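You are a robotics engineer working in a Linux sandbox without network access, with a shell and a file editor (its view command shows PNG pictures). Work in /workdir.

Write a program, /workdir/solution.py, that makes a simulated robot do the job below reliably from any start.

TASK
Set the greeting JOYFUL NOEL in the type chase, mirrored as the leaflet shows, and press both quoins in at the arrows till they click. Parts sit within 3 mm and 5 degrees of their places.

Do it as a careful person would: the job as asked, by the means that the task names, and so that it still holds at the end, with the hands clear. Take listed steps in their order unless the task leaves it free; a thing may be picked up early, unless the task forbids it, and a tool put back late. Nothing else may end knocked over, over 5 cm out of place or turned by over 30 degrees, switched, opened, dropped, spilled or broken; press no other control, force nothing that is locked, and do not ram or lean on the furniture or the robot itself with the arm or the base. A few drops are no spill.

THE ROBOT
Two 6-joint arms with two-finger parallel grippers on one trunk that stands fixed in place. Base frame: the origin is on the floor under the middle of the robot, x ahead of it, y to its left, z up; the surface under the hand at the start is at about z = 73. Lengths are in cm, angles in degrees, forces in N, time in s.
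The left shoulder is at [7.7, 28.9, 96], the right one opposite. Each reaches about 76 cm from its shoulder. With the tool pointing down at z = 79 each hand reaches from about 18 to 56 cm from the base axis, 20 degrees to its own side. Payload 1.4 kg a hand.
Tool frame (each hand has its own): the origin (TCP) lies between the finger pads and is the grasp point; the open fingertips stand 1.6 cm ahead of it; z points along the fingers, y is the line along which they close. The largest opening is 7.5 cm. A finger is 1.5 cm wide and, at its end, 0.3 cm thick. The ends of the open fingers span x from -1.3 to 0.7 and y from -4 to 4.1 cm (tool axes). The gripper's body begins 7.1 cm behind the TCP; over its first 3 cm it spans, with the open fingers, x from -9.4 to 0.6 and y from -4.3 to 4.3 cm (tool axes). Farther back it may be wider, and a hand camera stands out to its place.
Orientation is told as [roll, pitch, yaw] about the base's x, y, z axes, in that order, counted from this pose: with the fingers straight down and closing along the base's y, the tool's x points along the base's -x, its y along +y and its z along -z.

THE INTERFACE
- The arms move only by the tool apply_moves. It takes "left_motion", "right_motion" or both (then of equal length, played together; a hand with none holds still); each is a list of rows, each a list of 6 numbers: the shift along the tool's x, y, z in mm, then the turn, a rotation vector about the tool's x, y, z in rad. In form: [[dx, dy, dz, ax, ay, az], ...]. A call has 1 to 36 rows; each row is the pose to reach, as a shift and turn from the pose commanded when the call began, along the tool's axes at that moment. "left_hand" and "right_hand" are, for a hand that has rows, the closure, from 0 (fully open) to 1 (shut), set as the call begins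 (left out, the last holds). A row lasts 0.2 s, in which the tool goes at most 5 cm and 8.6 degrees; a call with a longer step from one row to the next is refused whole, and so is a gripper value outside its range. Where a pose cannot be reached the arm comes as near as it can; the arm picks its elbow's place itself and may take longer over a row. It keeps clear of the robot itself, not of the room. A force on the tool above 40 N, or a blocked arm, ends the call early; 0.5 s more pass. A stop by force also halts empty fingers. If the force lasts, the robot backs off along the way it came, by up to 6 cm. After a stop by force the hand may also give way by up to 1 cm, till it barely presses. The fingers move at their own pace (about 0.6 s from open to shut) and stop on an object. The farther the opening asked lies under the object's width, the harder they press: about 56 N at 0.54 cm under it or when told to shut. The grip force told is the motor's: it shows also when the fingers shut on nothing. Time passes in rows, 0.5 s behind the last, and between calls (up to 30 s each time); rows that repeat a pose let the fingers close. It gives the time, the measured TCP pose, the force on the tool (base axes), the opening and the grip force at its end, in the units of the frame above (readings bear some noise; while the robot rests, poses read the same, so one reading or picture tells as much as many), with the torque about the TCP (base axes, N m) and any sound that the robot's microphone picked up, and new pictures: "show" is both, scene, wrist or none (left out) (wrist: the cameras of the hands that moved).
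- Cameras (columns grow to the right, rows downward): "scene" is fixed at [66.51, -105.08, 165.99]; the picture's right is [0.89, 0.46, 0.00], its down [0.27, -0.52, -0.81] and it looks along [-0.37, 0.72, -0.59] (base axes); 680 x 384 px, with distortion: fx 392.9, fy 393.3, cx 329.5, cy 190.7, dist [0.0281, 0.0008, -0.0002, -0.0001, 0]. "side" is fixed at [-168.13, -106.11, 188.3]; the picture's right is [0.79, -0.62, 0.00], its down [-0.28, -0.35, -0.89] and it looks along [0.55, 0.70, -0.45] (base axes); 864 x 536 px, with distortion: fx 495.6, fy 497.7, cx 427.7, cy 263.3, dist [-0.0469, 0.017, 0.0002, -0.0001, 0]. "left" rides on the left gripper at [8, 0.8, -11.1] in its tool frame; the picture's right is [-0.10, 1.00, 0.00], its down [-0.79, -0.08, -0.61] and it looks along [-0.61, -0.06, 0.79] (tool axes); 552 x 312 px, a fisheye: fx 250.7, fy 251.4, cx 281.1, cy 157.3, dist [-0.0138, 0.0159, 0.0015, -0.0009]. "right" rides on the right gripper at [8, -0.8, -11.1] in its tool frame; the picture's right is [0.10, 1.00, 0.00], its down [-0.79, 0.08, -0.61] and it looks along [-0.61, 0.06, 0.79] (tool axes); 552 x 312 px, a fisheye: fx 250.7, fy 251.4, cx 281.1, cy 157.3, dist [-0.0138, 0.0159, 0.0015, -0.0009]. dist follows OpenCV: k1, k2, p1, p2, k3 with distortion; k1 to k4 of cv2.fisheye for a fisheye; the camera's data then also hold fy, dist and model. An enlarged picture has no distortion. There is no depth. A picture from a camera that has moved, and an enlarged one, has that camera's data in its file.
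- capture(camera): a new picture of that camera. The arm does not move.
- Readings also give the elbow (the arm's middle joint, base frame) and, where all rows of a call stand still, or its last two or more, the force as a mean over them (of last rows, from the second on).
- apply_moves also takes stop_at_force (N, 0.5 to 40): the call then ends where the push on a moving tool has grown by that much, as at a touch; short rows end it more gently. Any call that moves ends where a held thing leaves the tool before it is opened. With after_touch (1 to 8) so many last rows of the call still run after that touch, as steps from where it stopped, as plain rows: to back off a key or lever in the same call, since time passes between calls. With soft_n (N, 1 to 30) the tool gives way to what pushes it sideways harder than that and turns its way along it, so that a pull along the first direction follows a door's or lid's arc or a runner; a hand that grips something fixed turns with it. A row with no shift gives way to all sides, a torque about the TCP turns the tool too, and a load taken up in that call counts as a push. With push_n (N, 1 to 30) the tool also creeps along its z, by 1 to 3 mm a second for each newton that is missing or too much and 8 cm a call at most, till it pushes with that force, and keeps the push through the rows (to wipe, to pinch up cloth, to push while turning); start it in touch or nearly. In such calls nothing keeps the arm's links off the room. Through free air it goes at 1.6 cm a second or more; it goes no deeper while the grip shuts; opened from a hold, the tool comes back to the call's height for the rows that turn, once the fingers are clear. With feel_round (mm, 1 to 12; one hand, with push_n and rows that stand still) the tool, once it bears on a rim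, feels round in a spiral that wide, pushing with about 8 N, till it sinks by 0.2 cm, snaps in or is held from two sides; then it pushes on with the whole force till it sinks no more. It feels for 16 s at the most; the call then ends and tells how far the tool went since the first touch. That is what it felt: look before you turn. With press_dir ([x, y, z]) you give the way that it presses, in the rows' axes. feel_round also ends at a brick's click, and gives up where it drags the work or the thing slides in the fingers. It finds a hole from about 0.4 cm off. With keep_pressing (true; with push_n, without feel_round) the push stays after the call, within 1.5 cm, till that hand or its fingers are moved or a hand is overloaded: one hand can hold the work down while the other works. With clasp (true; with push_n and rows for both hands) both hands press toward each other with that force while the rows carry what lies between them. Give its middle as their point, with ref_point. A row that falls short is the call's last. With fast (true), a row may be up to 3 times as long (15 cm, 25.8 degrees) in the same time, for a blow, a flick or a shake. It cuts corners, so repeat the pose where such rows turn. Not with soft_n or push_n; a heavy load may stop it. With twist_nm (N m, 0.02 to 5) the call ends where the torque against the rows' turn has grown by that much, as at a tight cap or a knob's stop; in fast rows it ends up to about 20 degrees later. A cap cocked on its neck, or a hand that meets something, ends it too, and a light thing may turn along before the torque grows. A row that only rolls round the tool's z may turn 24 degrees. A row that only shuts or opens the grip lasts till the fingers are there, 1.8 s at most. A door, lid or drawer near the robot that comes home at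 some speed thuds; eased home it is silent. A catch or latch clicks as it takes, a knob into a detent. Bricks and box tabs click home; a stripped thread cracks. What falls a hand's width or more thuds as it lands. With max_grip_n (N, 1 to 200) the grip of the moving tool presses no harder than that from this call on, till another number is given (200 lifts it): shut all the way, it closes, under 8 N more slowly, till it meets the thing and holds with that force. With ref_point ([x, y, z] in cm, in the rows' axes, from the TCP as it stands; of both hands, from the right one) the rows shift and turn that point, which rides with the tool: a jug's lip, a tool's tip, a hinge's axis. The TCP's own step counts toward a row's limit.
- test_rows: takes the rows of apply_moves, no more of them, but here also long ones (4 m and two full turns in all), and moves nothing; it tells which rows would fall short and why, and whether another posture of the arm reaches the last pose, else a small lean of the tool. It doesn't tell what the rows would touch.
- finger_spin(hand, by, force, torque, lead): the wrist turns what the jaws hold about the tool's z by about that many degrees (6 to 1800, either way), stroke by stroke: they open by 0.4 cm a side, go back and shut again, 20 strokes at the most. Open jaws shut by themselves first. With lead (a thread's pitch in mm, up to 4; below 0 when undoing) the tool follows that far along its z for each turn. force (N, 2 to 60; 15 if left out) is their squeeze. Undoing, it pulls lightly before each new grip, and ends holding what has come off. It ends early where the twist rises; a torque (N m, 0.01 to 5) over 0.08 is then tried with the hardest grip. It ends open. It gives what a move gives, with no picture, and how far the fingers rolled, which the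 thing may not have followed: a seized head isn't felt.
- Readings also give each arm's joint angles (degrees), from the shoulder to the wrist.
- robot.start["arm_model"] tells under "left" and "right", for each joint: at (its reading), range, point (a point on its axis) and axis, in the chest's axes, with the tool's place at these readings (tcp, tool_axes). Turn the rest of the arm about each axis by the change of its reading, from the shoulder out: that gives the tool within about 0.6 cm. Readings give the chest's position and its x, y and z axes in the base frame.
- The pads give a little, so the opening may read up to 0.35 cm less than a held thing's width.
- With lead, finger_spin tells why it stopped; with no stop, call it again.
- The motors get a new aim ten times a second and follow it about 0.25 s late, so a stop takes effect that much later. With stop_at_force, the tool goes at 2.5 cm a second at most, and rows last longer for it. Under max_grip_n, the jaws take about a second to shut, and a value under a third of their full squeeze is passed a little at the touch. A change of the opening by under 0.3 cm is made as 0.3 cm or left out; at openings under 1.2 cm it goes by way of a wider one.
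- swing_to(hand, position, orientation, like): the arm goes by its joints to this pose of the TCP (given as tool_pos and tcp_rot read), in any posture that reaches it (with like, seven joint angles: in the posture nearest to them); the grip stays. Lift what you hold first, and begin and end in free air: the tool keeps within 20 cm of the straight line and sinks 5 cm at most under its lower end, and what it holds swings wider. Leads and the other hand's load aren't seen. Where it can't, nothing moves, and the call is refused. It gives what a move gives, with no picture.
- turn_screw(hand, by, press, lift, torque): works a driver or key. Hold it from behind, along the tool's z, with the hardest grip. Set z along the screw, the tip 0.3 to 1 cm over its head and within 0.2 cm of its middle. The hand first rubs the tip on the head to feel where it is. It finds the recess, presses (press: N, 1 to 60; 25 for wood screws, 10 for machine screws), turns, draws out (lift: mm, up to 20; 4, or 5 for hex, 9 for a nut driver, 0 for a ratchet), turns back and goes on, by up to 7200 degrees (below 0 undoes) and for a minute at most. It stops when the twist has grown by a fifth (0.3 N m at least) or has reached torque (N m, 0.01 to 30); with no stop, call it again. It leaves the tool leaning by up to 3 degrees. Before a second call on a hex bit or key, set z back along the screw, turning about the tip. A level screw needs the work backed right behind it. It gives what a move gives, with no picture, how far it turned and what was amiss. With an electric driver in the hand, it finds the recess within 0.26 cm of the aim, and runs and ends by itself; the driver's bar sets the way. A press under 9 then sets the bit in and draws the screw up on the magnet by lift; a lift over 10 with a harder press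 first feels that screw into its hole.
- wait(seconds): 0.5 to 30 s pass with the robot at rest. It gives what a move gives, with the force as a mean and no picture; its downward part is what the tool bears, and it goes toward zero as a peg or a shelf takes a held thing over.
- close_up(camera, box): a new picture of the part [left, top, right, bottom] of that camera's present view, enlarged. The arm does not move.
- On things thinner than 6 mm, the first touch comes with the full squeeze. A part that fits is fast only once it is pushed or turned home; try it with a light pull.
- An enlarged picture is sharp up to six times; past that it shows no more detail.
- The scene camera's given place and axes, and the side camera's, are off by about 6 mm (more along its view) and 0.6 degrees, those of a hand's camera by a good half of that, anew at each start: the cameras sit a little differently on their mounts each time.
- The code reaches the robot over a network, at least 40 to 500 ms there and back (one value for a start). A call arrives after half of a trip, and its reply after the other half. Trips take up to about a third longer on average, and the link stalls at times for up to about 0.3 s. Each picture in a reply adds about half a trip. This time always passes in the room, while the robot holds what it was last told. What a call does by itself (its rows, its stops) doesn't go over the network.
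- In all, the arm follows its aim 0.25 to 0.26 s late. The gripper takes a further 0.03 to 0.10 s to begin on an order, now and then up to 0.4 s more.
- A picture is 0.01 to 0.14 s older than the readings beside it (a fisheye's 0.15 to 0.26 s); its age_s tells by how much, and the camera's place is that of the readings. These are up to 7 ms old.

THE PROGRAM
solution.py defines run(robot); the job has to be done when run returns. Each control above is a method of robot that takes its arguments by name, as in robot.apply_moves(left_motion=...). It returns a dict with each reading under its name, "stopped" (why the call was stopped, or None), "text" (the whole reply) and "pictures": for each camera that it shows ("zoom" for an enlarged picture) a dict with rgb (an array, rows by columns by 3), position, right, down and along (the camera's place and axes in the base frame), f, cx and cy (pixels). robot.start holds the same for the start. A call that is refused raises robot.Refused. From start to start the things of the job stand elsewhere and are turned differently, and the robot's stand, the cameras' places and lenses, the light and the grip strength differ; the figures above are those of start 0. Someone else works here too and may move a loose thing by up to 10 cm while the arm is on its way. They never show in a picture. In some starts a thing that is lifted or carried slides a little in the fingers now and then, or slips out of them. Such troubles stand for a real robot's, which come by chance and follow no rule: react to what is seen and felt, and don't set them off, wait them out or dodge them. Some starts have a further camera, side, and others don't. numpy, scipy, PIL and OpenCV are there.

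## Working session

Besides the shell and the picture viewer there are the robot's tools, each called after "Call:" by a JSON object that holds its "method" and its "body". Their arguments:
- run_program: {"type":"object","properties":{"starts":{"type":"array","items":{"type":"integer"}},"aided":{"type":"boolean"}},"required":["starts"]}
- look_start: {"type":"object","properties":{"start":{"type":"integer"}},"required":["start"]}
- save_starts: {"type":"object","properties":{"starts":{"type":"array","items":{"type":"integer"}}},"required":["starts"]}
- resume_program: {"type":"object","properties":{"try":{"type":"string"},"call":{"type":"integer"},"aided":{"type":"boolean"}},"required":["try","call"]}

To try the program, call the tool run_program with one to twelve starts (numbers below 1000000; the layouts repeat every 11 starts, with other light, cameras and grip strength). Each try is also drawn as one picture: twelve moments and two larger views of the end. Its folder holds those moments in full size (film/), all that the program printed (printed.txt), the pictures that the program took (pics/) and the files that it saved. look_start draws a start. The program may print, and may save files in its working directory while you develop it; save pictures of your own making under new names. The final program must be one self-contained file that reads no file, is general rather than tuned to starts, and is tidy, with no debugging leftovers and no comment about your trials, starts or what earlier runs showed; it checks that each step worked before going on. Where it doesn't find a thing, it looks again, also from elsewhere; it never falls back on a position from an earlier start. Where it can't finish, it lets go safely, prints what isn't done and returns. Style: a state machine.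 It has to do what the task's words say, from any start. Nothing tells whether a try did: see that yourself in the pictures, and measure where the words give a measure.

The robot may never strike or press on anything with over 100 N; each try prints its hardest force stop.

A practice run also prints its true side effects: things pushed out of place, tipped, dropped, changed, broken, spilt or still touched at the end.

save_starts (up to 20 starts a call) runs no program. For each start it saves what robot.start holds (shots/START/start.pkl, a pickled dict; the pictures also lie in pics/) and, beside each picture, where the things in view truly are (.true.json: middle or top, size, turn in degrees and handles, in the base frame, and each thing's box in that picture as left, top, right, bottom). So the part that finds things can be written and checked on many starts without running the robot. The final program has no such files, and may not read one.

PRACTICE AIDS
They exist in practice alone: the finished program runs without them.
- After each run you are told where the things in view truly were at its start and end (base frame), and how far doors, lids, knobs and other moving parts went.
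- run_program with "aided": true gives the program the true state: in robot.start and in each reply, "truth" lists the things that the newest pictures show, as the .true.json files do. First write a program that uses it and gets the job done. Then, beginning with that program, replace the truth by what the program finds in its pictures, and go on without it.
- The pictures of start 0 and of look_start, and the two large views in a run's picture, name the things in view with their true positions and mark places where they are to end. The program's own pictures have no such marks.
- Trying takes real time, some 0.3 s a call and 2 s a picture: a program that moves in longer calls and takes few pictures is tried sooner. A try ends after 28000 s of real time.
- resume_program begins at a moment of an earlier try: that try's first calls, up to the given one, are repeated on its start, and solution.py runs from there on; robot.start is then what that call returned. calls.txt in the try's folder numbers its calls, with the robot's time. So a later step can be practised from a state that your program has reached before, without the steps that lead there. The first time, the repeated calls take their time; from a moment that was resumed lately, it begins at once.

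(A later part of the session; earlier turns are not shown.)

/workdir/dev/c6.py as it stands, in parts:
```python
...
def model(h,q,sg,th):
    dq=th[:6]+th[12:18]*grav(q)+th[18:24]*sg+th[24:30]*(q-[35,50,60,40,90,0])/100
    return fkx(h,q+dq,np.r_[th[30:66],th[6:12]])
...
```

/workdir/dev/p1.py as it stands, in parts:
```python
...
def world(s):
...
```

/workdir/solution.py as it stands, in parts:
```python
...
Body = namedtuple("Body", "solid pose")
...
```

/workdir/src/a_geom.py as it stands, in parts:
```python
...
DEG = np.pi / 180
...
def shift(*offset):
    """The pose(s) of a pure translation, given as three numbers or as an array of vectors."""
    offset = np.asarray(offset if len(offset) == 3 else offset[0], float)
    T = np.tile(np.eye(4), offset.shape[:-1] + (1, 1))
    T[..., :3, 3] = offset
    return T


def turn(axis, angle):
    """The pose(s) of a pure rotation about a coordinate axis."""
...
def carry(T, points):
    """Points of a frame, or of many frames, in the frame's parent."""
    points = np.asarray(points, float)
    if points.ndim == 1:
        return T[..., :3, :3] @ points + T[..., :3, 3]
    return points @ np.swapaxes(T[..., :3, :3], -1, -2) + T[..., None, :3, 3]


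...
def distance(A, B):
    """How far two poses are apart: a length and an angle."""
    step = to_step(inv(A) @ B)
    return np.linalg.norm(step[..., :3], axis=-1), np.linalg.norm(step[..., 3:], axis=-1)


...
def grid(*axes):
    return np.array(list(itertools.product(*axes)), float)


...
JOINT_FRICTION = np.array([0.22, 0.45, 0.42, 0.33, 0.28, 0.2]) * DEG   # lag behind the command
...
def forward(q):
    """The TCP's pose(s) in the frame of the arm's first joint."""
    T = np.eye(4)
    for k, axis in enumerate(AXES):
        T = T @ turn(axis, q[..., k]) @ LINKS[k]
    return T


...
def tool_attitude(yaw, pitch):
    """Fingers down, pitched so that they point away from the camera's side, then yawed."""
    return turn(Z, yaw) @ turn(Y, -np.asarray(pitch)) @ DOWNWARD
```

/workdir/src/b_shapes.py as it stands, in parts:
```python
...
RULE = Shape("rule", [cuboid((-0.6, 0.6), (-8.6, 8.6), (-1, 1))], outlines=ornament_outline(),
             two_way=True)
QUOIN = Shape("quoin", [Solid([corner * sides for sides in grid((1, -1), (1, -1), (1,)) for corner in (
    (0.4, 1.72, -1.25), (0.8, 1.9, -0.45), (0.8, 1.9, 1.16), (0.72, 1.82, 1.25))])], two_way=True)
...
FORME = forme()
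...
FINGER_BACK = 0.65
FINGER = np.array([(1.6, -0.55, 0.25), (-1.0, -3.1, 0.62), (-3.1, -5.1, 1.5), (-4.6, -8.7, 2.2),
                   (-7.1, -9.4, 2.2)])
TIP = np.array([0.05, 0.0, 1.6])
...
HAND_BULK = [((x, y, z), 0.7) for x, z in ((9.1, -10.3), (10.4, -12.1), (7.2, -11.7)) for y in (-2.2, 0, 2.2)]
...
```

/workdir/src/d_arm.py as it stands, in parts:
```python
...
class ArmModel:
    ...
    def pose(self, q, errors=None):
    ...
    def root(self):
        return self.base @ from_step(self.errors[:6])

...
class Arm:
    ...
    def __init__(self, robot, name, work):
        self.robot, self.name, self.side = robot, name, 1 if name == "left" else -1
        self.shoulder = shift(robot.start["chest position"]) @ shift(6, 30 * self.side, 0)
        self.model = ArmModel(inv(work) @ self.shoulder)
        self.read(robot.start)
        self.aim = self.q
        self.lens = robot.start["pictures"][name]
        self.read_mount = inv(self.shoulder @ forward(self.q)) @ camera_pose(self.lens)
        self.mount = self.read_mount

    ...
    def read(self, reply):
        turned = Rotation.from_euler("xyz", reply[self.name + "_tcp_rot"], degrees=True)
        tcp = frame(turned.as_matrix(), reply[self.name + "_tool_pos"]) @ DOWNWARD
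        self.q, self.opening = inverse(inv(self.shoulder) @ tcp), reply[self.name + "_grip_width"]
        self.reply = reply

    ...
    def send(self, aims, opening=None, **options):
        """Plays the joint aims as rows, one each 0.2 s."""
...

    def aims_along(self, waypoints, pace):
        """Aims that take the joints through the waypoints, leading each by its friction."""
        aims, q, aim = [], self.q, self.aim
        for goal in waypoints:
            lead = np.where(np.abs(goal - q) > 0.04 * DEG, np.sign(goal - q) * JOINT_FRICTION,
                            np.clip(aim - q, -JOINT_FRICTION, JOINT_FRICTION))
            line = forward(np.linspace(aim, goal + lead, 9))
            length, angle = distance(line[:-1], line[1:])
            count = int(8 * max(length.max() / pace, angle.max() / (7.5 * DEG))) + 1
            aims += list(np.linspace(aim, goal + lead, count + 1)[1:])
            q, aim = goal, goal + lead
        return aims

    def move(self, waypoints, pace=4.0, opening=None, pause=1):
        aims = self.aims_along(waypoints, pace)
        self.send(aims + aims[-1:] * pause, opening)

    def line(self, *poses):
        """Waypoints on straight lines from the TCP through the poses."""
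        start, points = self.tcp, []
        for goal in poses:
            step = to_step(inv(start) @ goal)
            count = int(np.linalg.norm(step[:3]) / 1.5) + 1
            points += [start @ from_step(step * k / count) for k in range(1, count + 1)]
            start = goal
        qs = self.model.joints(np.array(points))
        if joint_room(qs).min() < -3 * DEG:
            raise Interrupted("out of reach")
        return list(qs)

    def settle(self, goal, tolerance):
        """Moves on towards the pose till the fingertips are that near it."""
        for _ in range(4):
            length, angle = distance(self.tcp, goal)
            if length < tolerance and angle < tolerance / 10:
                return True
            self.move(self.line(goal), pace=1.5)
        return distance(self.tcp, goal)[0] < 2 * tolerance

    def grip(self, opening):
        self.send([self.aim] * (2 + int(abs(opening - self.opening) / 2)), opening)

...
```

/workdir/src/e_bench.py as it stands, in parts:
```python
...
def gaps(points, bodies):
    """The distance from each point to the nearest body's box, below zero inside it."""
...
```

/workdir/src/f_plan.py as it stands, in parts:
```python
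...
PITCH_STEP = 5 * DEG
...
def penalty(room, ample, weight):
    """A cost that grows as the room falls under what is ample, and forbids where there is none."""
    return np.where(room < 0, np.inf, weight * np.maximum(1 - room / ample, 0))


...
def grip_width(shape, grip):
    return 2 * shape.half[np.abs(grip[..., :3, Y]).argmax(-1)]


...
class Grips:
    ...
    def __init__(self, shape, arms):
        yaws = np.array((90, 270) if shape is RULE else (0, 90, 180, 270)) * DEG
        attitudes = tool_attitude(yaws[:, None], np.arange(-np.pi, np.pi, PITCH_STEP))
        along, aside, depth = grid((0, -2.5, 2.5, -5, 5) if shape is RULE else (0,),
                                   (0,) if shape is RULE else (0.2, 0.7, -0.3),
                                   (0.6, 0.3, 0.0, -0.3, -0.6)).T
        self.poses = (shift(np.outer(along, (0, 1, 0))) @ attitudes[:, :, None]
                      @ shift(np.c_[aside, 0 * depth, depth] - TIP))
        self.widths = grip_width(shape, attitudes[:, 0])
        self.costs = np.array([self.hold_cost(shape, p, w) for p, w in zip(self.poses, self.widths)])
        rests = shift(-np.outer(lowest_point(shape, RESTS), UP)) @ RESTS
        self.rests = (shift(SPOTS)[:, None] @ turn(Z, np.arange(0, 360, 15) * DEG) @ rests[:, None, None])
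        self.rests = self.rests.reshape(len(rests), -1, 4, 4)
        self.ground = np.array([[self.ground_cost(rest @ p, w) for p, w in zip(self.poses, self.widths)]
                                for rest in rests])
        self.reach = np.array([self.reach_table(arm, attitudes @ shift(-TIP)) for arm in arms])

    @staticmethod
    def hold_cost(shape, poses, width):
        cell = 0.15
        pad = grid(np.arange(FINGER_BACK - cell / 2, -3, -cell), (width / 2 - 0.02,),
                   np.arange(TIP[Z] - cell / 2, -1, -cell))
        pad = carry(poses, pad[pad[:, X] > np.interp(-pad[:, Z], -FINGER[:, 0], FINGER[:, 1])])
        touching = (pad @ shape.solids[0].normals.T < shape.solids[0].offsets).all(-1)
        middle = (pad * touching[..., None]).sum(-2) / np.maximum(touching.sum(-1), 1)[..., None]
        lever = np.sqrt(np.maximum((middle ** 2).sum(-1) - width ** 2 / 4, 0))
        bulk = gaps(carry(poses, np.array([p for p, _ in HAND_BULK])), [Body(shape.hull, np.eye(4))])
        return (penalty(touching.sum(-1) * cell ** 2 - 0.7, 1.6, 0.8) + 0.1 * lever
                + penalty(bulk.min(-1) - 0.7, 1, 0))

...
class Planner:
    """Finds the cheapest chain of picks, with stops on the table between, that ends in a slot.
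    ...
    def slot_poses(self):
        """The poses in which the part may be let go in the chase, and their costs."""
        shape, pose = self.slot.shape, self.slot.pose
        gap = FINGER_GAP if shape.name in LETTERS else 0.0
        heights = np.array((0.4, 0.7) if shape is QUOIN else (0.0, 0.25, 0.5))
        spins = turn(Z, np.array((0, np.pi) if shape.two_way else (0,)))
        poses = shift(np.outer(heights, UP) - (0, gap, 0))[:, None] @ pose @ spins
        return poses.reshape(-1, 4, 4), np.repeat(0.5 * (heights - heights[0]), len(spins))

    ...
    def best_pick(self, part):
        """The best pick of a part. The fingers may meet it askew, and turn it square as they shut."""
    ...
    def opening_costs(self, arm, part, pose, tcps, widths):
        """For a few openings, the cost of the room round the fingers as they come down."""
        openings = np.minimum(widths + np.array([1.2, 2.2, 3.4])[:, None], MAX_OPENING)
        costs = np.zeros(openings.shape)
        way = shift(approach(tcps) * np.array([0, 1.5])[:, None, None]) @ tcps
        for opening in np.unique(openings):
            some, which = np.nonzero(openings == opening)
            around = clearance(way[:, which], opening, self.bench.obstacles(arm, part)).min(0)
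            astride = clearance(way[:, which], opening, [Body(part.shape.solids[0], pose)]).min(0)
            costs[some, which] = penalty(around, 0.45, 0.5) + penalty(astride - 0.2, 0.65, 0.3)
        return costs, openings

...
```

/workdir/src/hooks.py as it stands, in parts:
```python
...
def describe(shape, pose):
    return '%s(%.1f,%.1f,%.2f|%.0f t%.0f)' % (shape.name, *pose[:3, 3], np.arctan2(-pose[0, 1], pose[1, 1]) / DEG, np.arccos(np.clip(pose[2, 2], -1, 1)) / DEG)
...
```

```bash
cd /workdir; cp -r src src_bak1; python - <<'E'
s=open('src/d_arm.py').read()
s=s.replace("""        self.aim = self.q
        self.lens""","""        self.aim, self.droop = self.q, np.zeros(6)
        self.lens""")
old=s[s.index("    def aims_along"):s.index("    def line(")]
new='''    def aims_along(self, waypoints, pace):
        """Aims that take the joints through the waypoints, leading each by its friction."""
        aims, q, aim = [], self.q, self.aim
        for goal in waypoints:
            lead = np.where(np.abs(goal - q) > 0.03 * DEG, np.sign(goal - q) * JOINT_FRICTION,
                            np.clip(aim - q - self.droop, -JOINT_FRICTION, JOINT_FRICTION))
            line = forward(np.linspace(aim, goal + lead + self.droop, 9))
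            length, angle = distance(line[:-1], line[1:])
            count = int(8 * max(length.max() / pace, angle.max() / (7.5 * DEG))) + 1
            aims += list(np.linspace(aim, goal + lead + self.droop, count + 1)[1:])
            q, aim = goal, aims[-1]
        return aims

    def move(self, waypoints, pace=4.0, opening=None, pause=1):
        aims = self.aims_along(waypoints, pace)
        self.send(aims + aims[-1:] * pause, opening)

    def slide(self, *poses, opening=None, pace=1.0):
        self.move(self.line(*poses), pace, opening)

'''
s=s.replace(old,new)
old=s[s.index("    def settle("):s.index("    def grip(")]
new='''    def settle(self, goal, tolerance, opening=None):
        """Goes to the pose through free air, learning the joints' droop, till it is that near."""
        for _ in range(5):
            waypoints = self.line(goal)
            self.move(waypoints, 1.0, opening)
            self.droop = np.clip(self.droop + 0.7 * (waypoints[-1] - self.q), -1.5 * DEG, 1.5 * DEG)
            length, angle = distance(self.tcp, goal)
            if length < tolerance and angle < tolerance / 8:
                break

'''
s=s.replace(old,new)
open('src/d_arm.py','w').write(s)

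s=open('src/f_plan.py').read()
old=s[s.index("        yaws = np.array((90, 270) if shape is RULE"):s.index("        along, aside, depth")]
new='''        closings = turn(Z, np.array((90, 270) if shape is RULE else (0, 90, 180, 270)) * DEG)
        closings = np.r_[closings, turn(X, np.array((90, -90)) * DEG)]
        attitudes = closings[:, None] @ tool_attitude(0, np.arange(-np.pi, np.pi, PITCH_STEP))
'''
s=s.replace(old,new)
old=s[s.index("        cell = 0.15"):s.index("    @staticmethod\n    def ground_cost")]
new='''        cell, side = 0.15, 1 if (poses[0, Z, Y] < 0.5) else -1
        pad = grid(np.arange(FINGER_BACK - cell / 2, -3, -cell), (side * (width / 2 - 0.02),),
                   np.arange(TIP[Z] - cell / 2, -1, -cell))
        pad = carry(poses, pad[pad[:, X] > np.interp(-pad[:, Z], -FINGER[:, 0], FINGER[:, 1])])
'''
open('src/f_plan.py','w').write(s)
E
grep -n "closings" src/f_plan.py
```

```text
51:        closings = turn(Z, np.array((90, 270) if shape is RULE else (0, 90, 180, 270)) * DEG)
52:        closings = np.r_[closings, turn(X, np.array((90, -90)) * DEG)]
53:        attitudes = closings[:, None] @ tool_attitude(0, np.arange(-np.pi, np.pi, PITCH_STEP))
```

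```bash
cd /workdir; python - <<'E'
s=open('src/f_plan.py').read()
old=s[s.index("        closings = turn(Z"):s.index("        self.widths =")]
new='''        closings = turn(Z, np.array((90, 270) if shape is RULE else (0, 90, 180, 270)) * DEG)
        closings = np.r_[closings, shift(shape.hull.middle) @ turn(X, np.array((90, -90)) * DEG)]
        attitudes = closings[:, None] @ tool_attitude(0, np.arange(-np.pi, np.pi, PITCH_STEP))
        along, aside, depth = grid((0, -2.5, 2.5, -5, 5) if shape is RULE else (0,),
                                   (0,) if shape is RULE else (0.2, 0.7, -0.3),
                                   (0.6, 0.3, 0.0, -0.3, -0.6)).T
        self.poses = (shift(np.outer(along, (0, 1, 0))) @ attitudes[:, :, None]
                      @ shift(np.c_[aside, 0 * depth, depth] - TIP))
'''
s=s.replace(old,new)
s=s.replace("return 2 * shape.half[np.abs","return 2 * shape.hull.half[np.abs")
old=s[s.index("        cell = 0.15"):s.index("    @staticmethod\n    def ground_cost")]
new='''        """Small pads, long levers and a finger on the printing face make a hold dear."""
        cell, on_face = 0.15, shape.printed and abs(poses[0, 0, Z, Y]) > 0.5
        solid = shape.hull if on_face else shape.solids[0]
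        pad = grid(np.arange(FINGER_BACK - cell / 2, -3, -cell), (0,), np.arange(TIP[Z] - cell / 2, -1, -cell))
        pad = pad[pad[:, X] > np.interp(-pad[:, Z], -FINGER[:, 0], FINGER[:, 1])]
        pads = [carry(poses, pad + (0, side * (width / 2 - 0.02), 0)) for side in (1, -1)]
        touching = np.all([(p @ solid.normals.T < solid.offsets).all(-1) for p in pads], 0)
        middle = (np.mean(pads, 0) * touching[..., None]).sum(-2) / np.maximum(touching.sum(-1), 1)[..., None]
        bulk = gaps(carry(poses, np.array([p for p, _ in HAND_BULK])), [Body(shape.hull, np.eye(4))])
        return (penalty(touching.sum(-1) * cell ** 2 - 0.7, 1.6, 0.8) + penalty(bulk.min(-1) - 0.7, 1, 0)
                + 0.1 * np.linalg.norm(middle, axis=-1) + 1.0 * on_face)

'''
s=s.replace(old,new)
s=s.replace("[Body(part.shape.solids[0], pose)]).min(0)","[Body(part.shape.hull, pose)]).min(0)")
open('src/f_plan.py','w').write(s)
E
time python dev/p1.py quoin,NO 3 9 1 7 8 10
```

```text
start 3 19 picks 36s
   quoin: NOPICK
   quoin: r4.0 (9,-30 y-19 p35 r-0)>(-21,-13 y120 p35 r0) r2.2 (-22,-11 y120 p-35 r-0)>(-4,-9 y90 p55 r0) IN h0.40 tip0.42
start 9 20 picks 39s
   quoin: NOPICK
   quoin: r4.0 (12,-17 y-3 p38 r1)>(-21,-13 y105 p40 r0) r2.2 (-22,-11 y105 p-35 r-0)>(-4,-9 y90 p55 r0) IN h0.40 tip0.42
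start 1 19 picks 43s
   quoin: r4.0 (11,-8 y19 p40 r0)>(-26,-13 y105 p40 r0) r2.2 (-26,-11 y105 p-35 r-0)>(4,-9 y90 p55 r0) IN h0.40 tip0.42
   quoin: r4.3 (11,-26 y17 p35 r-0)>(-27,13 y-30 p35 r-0) r2.1 (-27,11 y60 p50 r0)>(-4,-9 y-90 p-40 r0) IN h0.40 tip0.36
start 7 20 picks 42s
   quoin: r3.9 (13,-27 y-16 p50 r0)>(-23,-11 y150 p-35 r0) l2.0 (-22,-12 y-30 p45 r0)>(4,-7 y-90 p45 r0) IN h0.40 tip-0.00
   quoin: r4.6 (6,-17 y33 p35 r-0)>(-27,-5 y30 p35 r-0) r2.2 (-25,-5 y-60 p-35 r-0)>(-4,-9 y90 p55 r0) IN h0.40 tip0.42
start 8 20 picks 47s
   quoin: r2.3 (10,-13 y46 p48 r1)>(4,-9 y-90 p-40 r0) IN h0.40 tip0.36
   quoin: r4.4 (7,-22 y28 p31 r-0)>(-22,-12 y30 p30 r0) r2.2 (-22,-11 y120 p-35 r-0)>(-4,-9 y90 p55 r0) IN h0.40 tip0.42
start 10 20 picks 39s
   quoin: r4.7 (6,-22 y10 p19 r-1)>(-26,20 y75 p20 r0) l3.0 (-26,21 y75 p-35 r0)>(-22,-19 y-45 p50 r0) r1.3 (-22,-20 y-45 p-30 r0)>(4,-8 y-90 p-30 r0) IN h0.70 tip-0.17
   quoin: r4.4 (7,-13 y1 p25 r-0)>(-22,12 y75 p25 r0) r2.1 (-23,12 y-15 p45 r0)>(-4,-9 y-90 p-45 r0) IN h0.40 tip0.35
real	2m6.951s
user	4m5.273s
sys	0m0.864s
```

```bash
cd /workdir; cat > dev/p2.py <<'E'
exec(open('/workdir/dev/p1.py').read().split("if __name__")[0])
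exec(open('/workdir/src/hooks.py').read().split('def describe')[1].join(['def describe','']).split('def report')[0])
for s in (3,9):
    j=world(s); print(s,[describe(p.shape,p.pose) for p in j.bench.parts if p.pose[1,3]<0 and p.pose[0,3]>-3])
    P=Planner(j.arms,j.bench)
    for slot in FORME[:6]:
        p=[p for p in j.bench.parts if p.shape is slot.shape and p.slot is None][0]; p.pose=slot.pose; p.slot=slot
    P.aim(FORME[6]); print(np.isfinite(P.hold_values).sum((2,3)), np.isfinite(P.rest_values).sum(1))
    print([ (describe(p.shape,p.pose),P.best_pick(p).cost) for p in j.bench.parts if p.shape is QUOIN])
    for slot in FORME[:6]: print(slot.pose[:3,3])
    print(FORME[6].pose[:3,3], j.arms[1].model.root()[:3,3], j.arms[0].model.root()[:3,3])
E
python dev/p2.py
```

```text
3 ['U(11.5,-5.9,1.00|36 t0)', 'L(3.8,-30.7,1.02|104 t0)', 'quoin(11.9,-17.4,0.35|-123 t89)', 'quoin(9.3,-30.4,0.78|-19 t90)']
[[0 0 0 0 0 0]
 [0 0 0 0 0 0]] [0 0 0]
[('quoin(11.9,-17.4,0.35|-123 t89)', inf), ('quoin(9.3,-30.4,0.78|-19 t90)', inf)]
[3.66 7.39 1.4 ]
[3.66 4.79 1.4 ]
[3.66 2.19 1.4 ]
[ 3.66 -0.41  1.4 ]
[ 3.66 -3.01  1.4 ]
[ 3.66 -5.61  1.4 ]
[ 3.66 -7.81  1.65] [-50.05 -32.99  22.45] [-46.72  26.87  21.43]
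9 ['O(13.2,-26.1,0.53|-166 t1)', 'F(-0.2,-24.4,1.13|151 t1)', 'quoin(10.5,-9.3,0.77|156 t89)', 'quoin(12.7,-17.1,0.42|-3 t92)']
[[0 0 0 0 0 0]
 [0 0 0 0 0 0]] [0 0 0]
[('quoin(10.5,-9.3,0.77|156 t89)', inf), ('quoin(12.7,-17.1,0.42|-3 t92)', inf)]
[3.66 7.39 1.4 ]
[3.66 4.79 1.4 ]
[3.66 2.19 1.4 ]
[ 3.66 -0.41  1.4 ]
[ 3.66 -3.01  1.4 ]
[ 3.66 -5.61  1.4 ]
[ 3.66 -7.81  1.65] [-50.05 -28.72  21.88] [-48.52  31.69  22.6 ]
```

```bash
cd /workdir; python - <<'E'
s=open('src/f_plan.py').read()
s=s.replace("np.array((0.4, 0.7) if shape is QUOIN","np.array((0.5, 0.75, 1.0, 1.2) if shape is QUOIN")
open('src/f_plan.py','w').write(s)
E
time python dev/p1.py quoin,NO 3 9 1 7 
```

```text
start 3 21 picks 37s
   quoin: r4.1 (11,-18 y57 p49 r-1)>(-25,-5 y-60 p-35 r0) r2.1 (-27,-5 y30 p30 r0)>(2,-8 y-0 p30 r0) IN h1.20 tip0.42
   quoin: r4.0 (9,-30 y-19 p35 r-0)>(-21,-13 y120 p35 r0) r2.2 (-22,-11 y120 p-35 r-0)>(-4,-9 y90 p55 r0) IN h0.75 tip-0.16
start 9 22 picks 43s
   quoin: r4.5 (9,-9 y-24 p44 r-0)>(-22,-3 y135 p-40 r0) r2.0 (-22,-4 y45 p30 r-0)>(3,-8 y-0 p30 r0) IN h1.20 tip0.41
   quoin: r4.0 (12,-17 y-3 p38 r1)>(-21,-13 y105 p40 r0) r2.2 (-22,-11 y105 p-35 r-0)>(-4,-9 y90 p55 r0) IN h0.75 tip-0.16
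start 1 19 picks 42s
   quoin: r4.0 (11,-8 y19 p40 r0)>(-25,3 y135 p40 r0) r3.1 (-26,5 y123 p-35 r-0)SKEW>(4,-9 y90 p55 r0) IN h0.75 tip-0.16
   quoin: r4.3 (11,-26 y17 p35 r-0)>(-27,13 y-30 p35 r-0) r2.0 (-27,11 y60 p50 r0)>(-4,-9 y-90 p-40 r0) IN h0.75 tip-0.19
start 7 20 picks 42s
   quoin: r3.8 (13,-27 y-16 p50 r0)>(-23,-11 y150 p-35 r0) l1.9 (-22,-12 y-30 p45 r0)>(4,-7 y-90 p45 r0) IN h0.50 tip-0.00
   quoin: r4.5 (6,-17 y33 p35 r-0)>(-27,-5 y30 p35 r-0) r2.2 (-26,-5 y-60 p-35 r-0)>(-4,-9 y90 p55 r0) IN h0.75 tip-0.16
real	1m25.653s
user	2m43.820s
sys	0m0.597s
```

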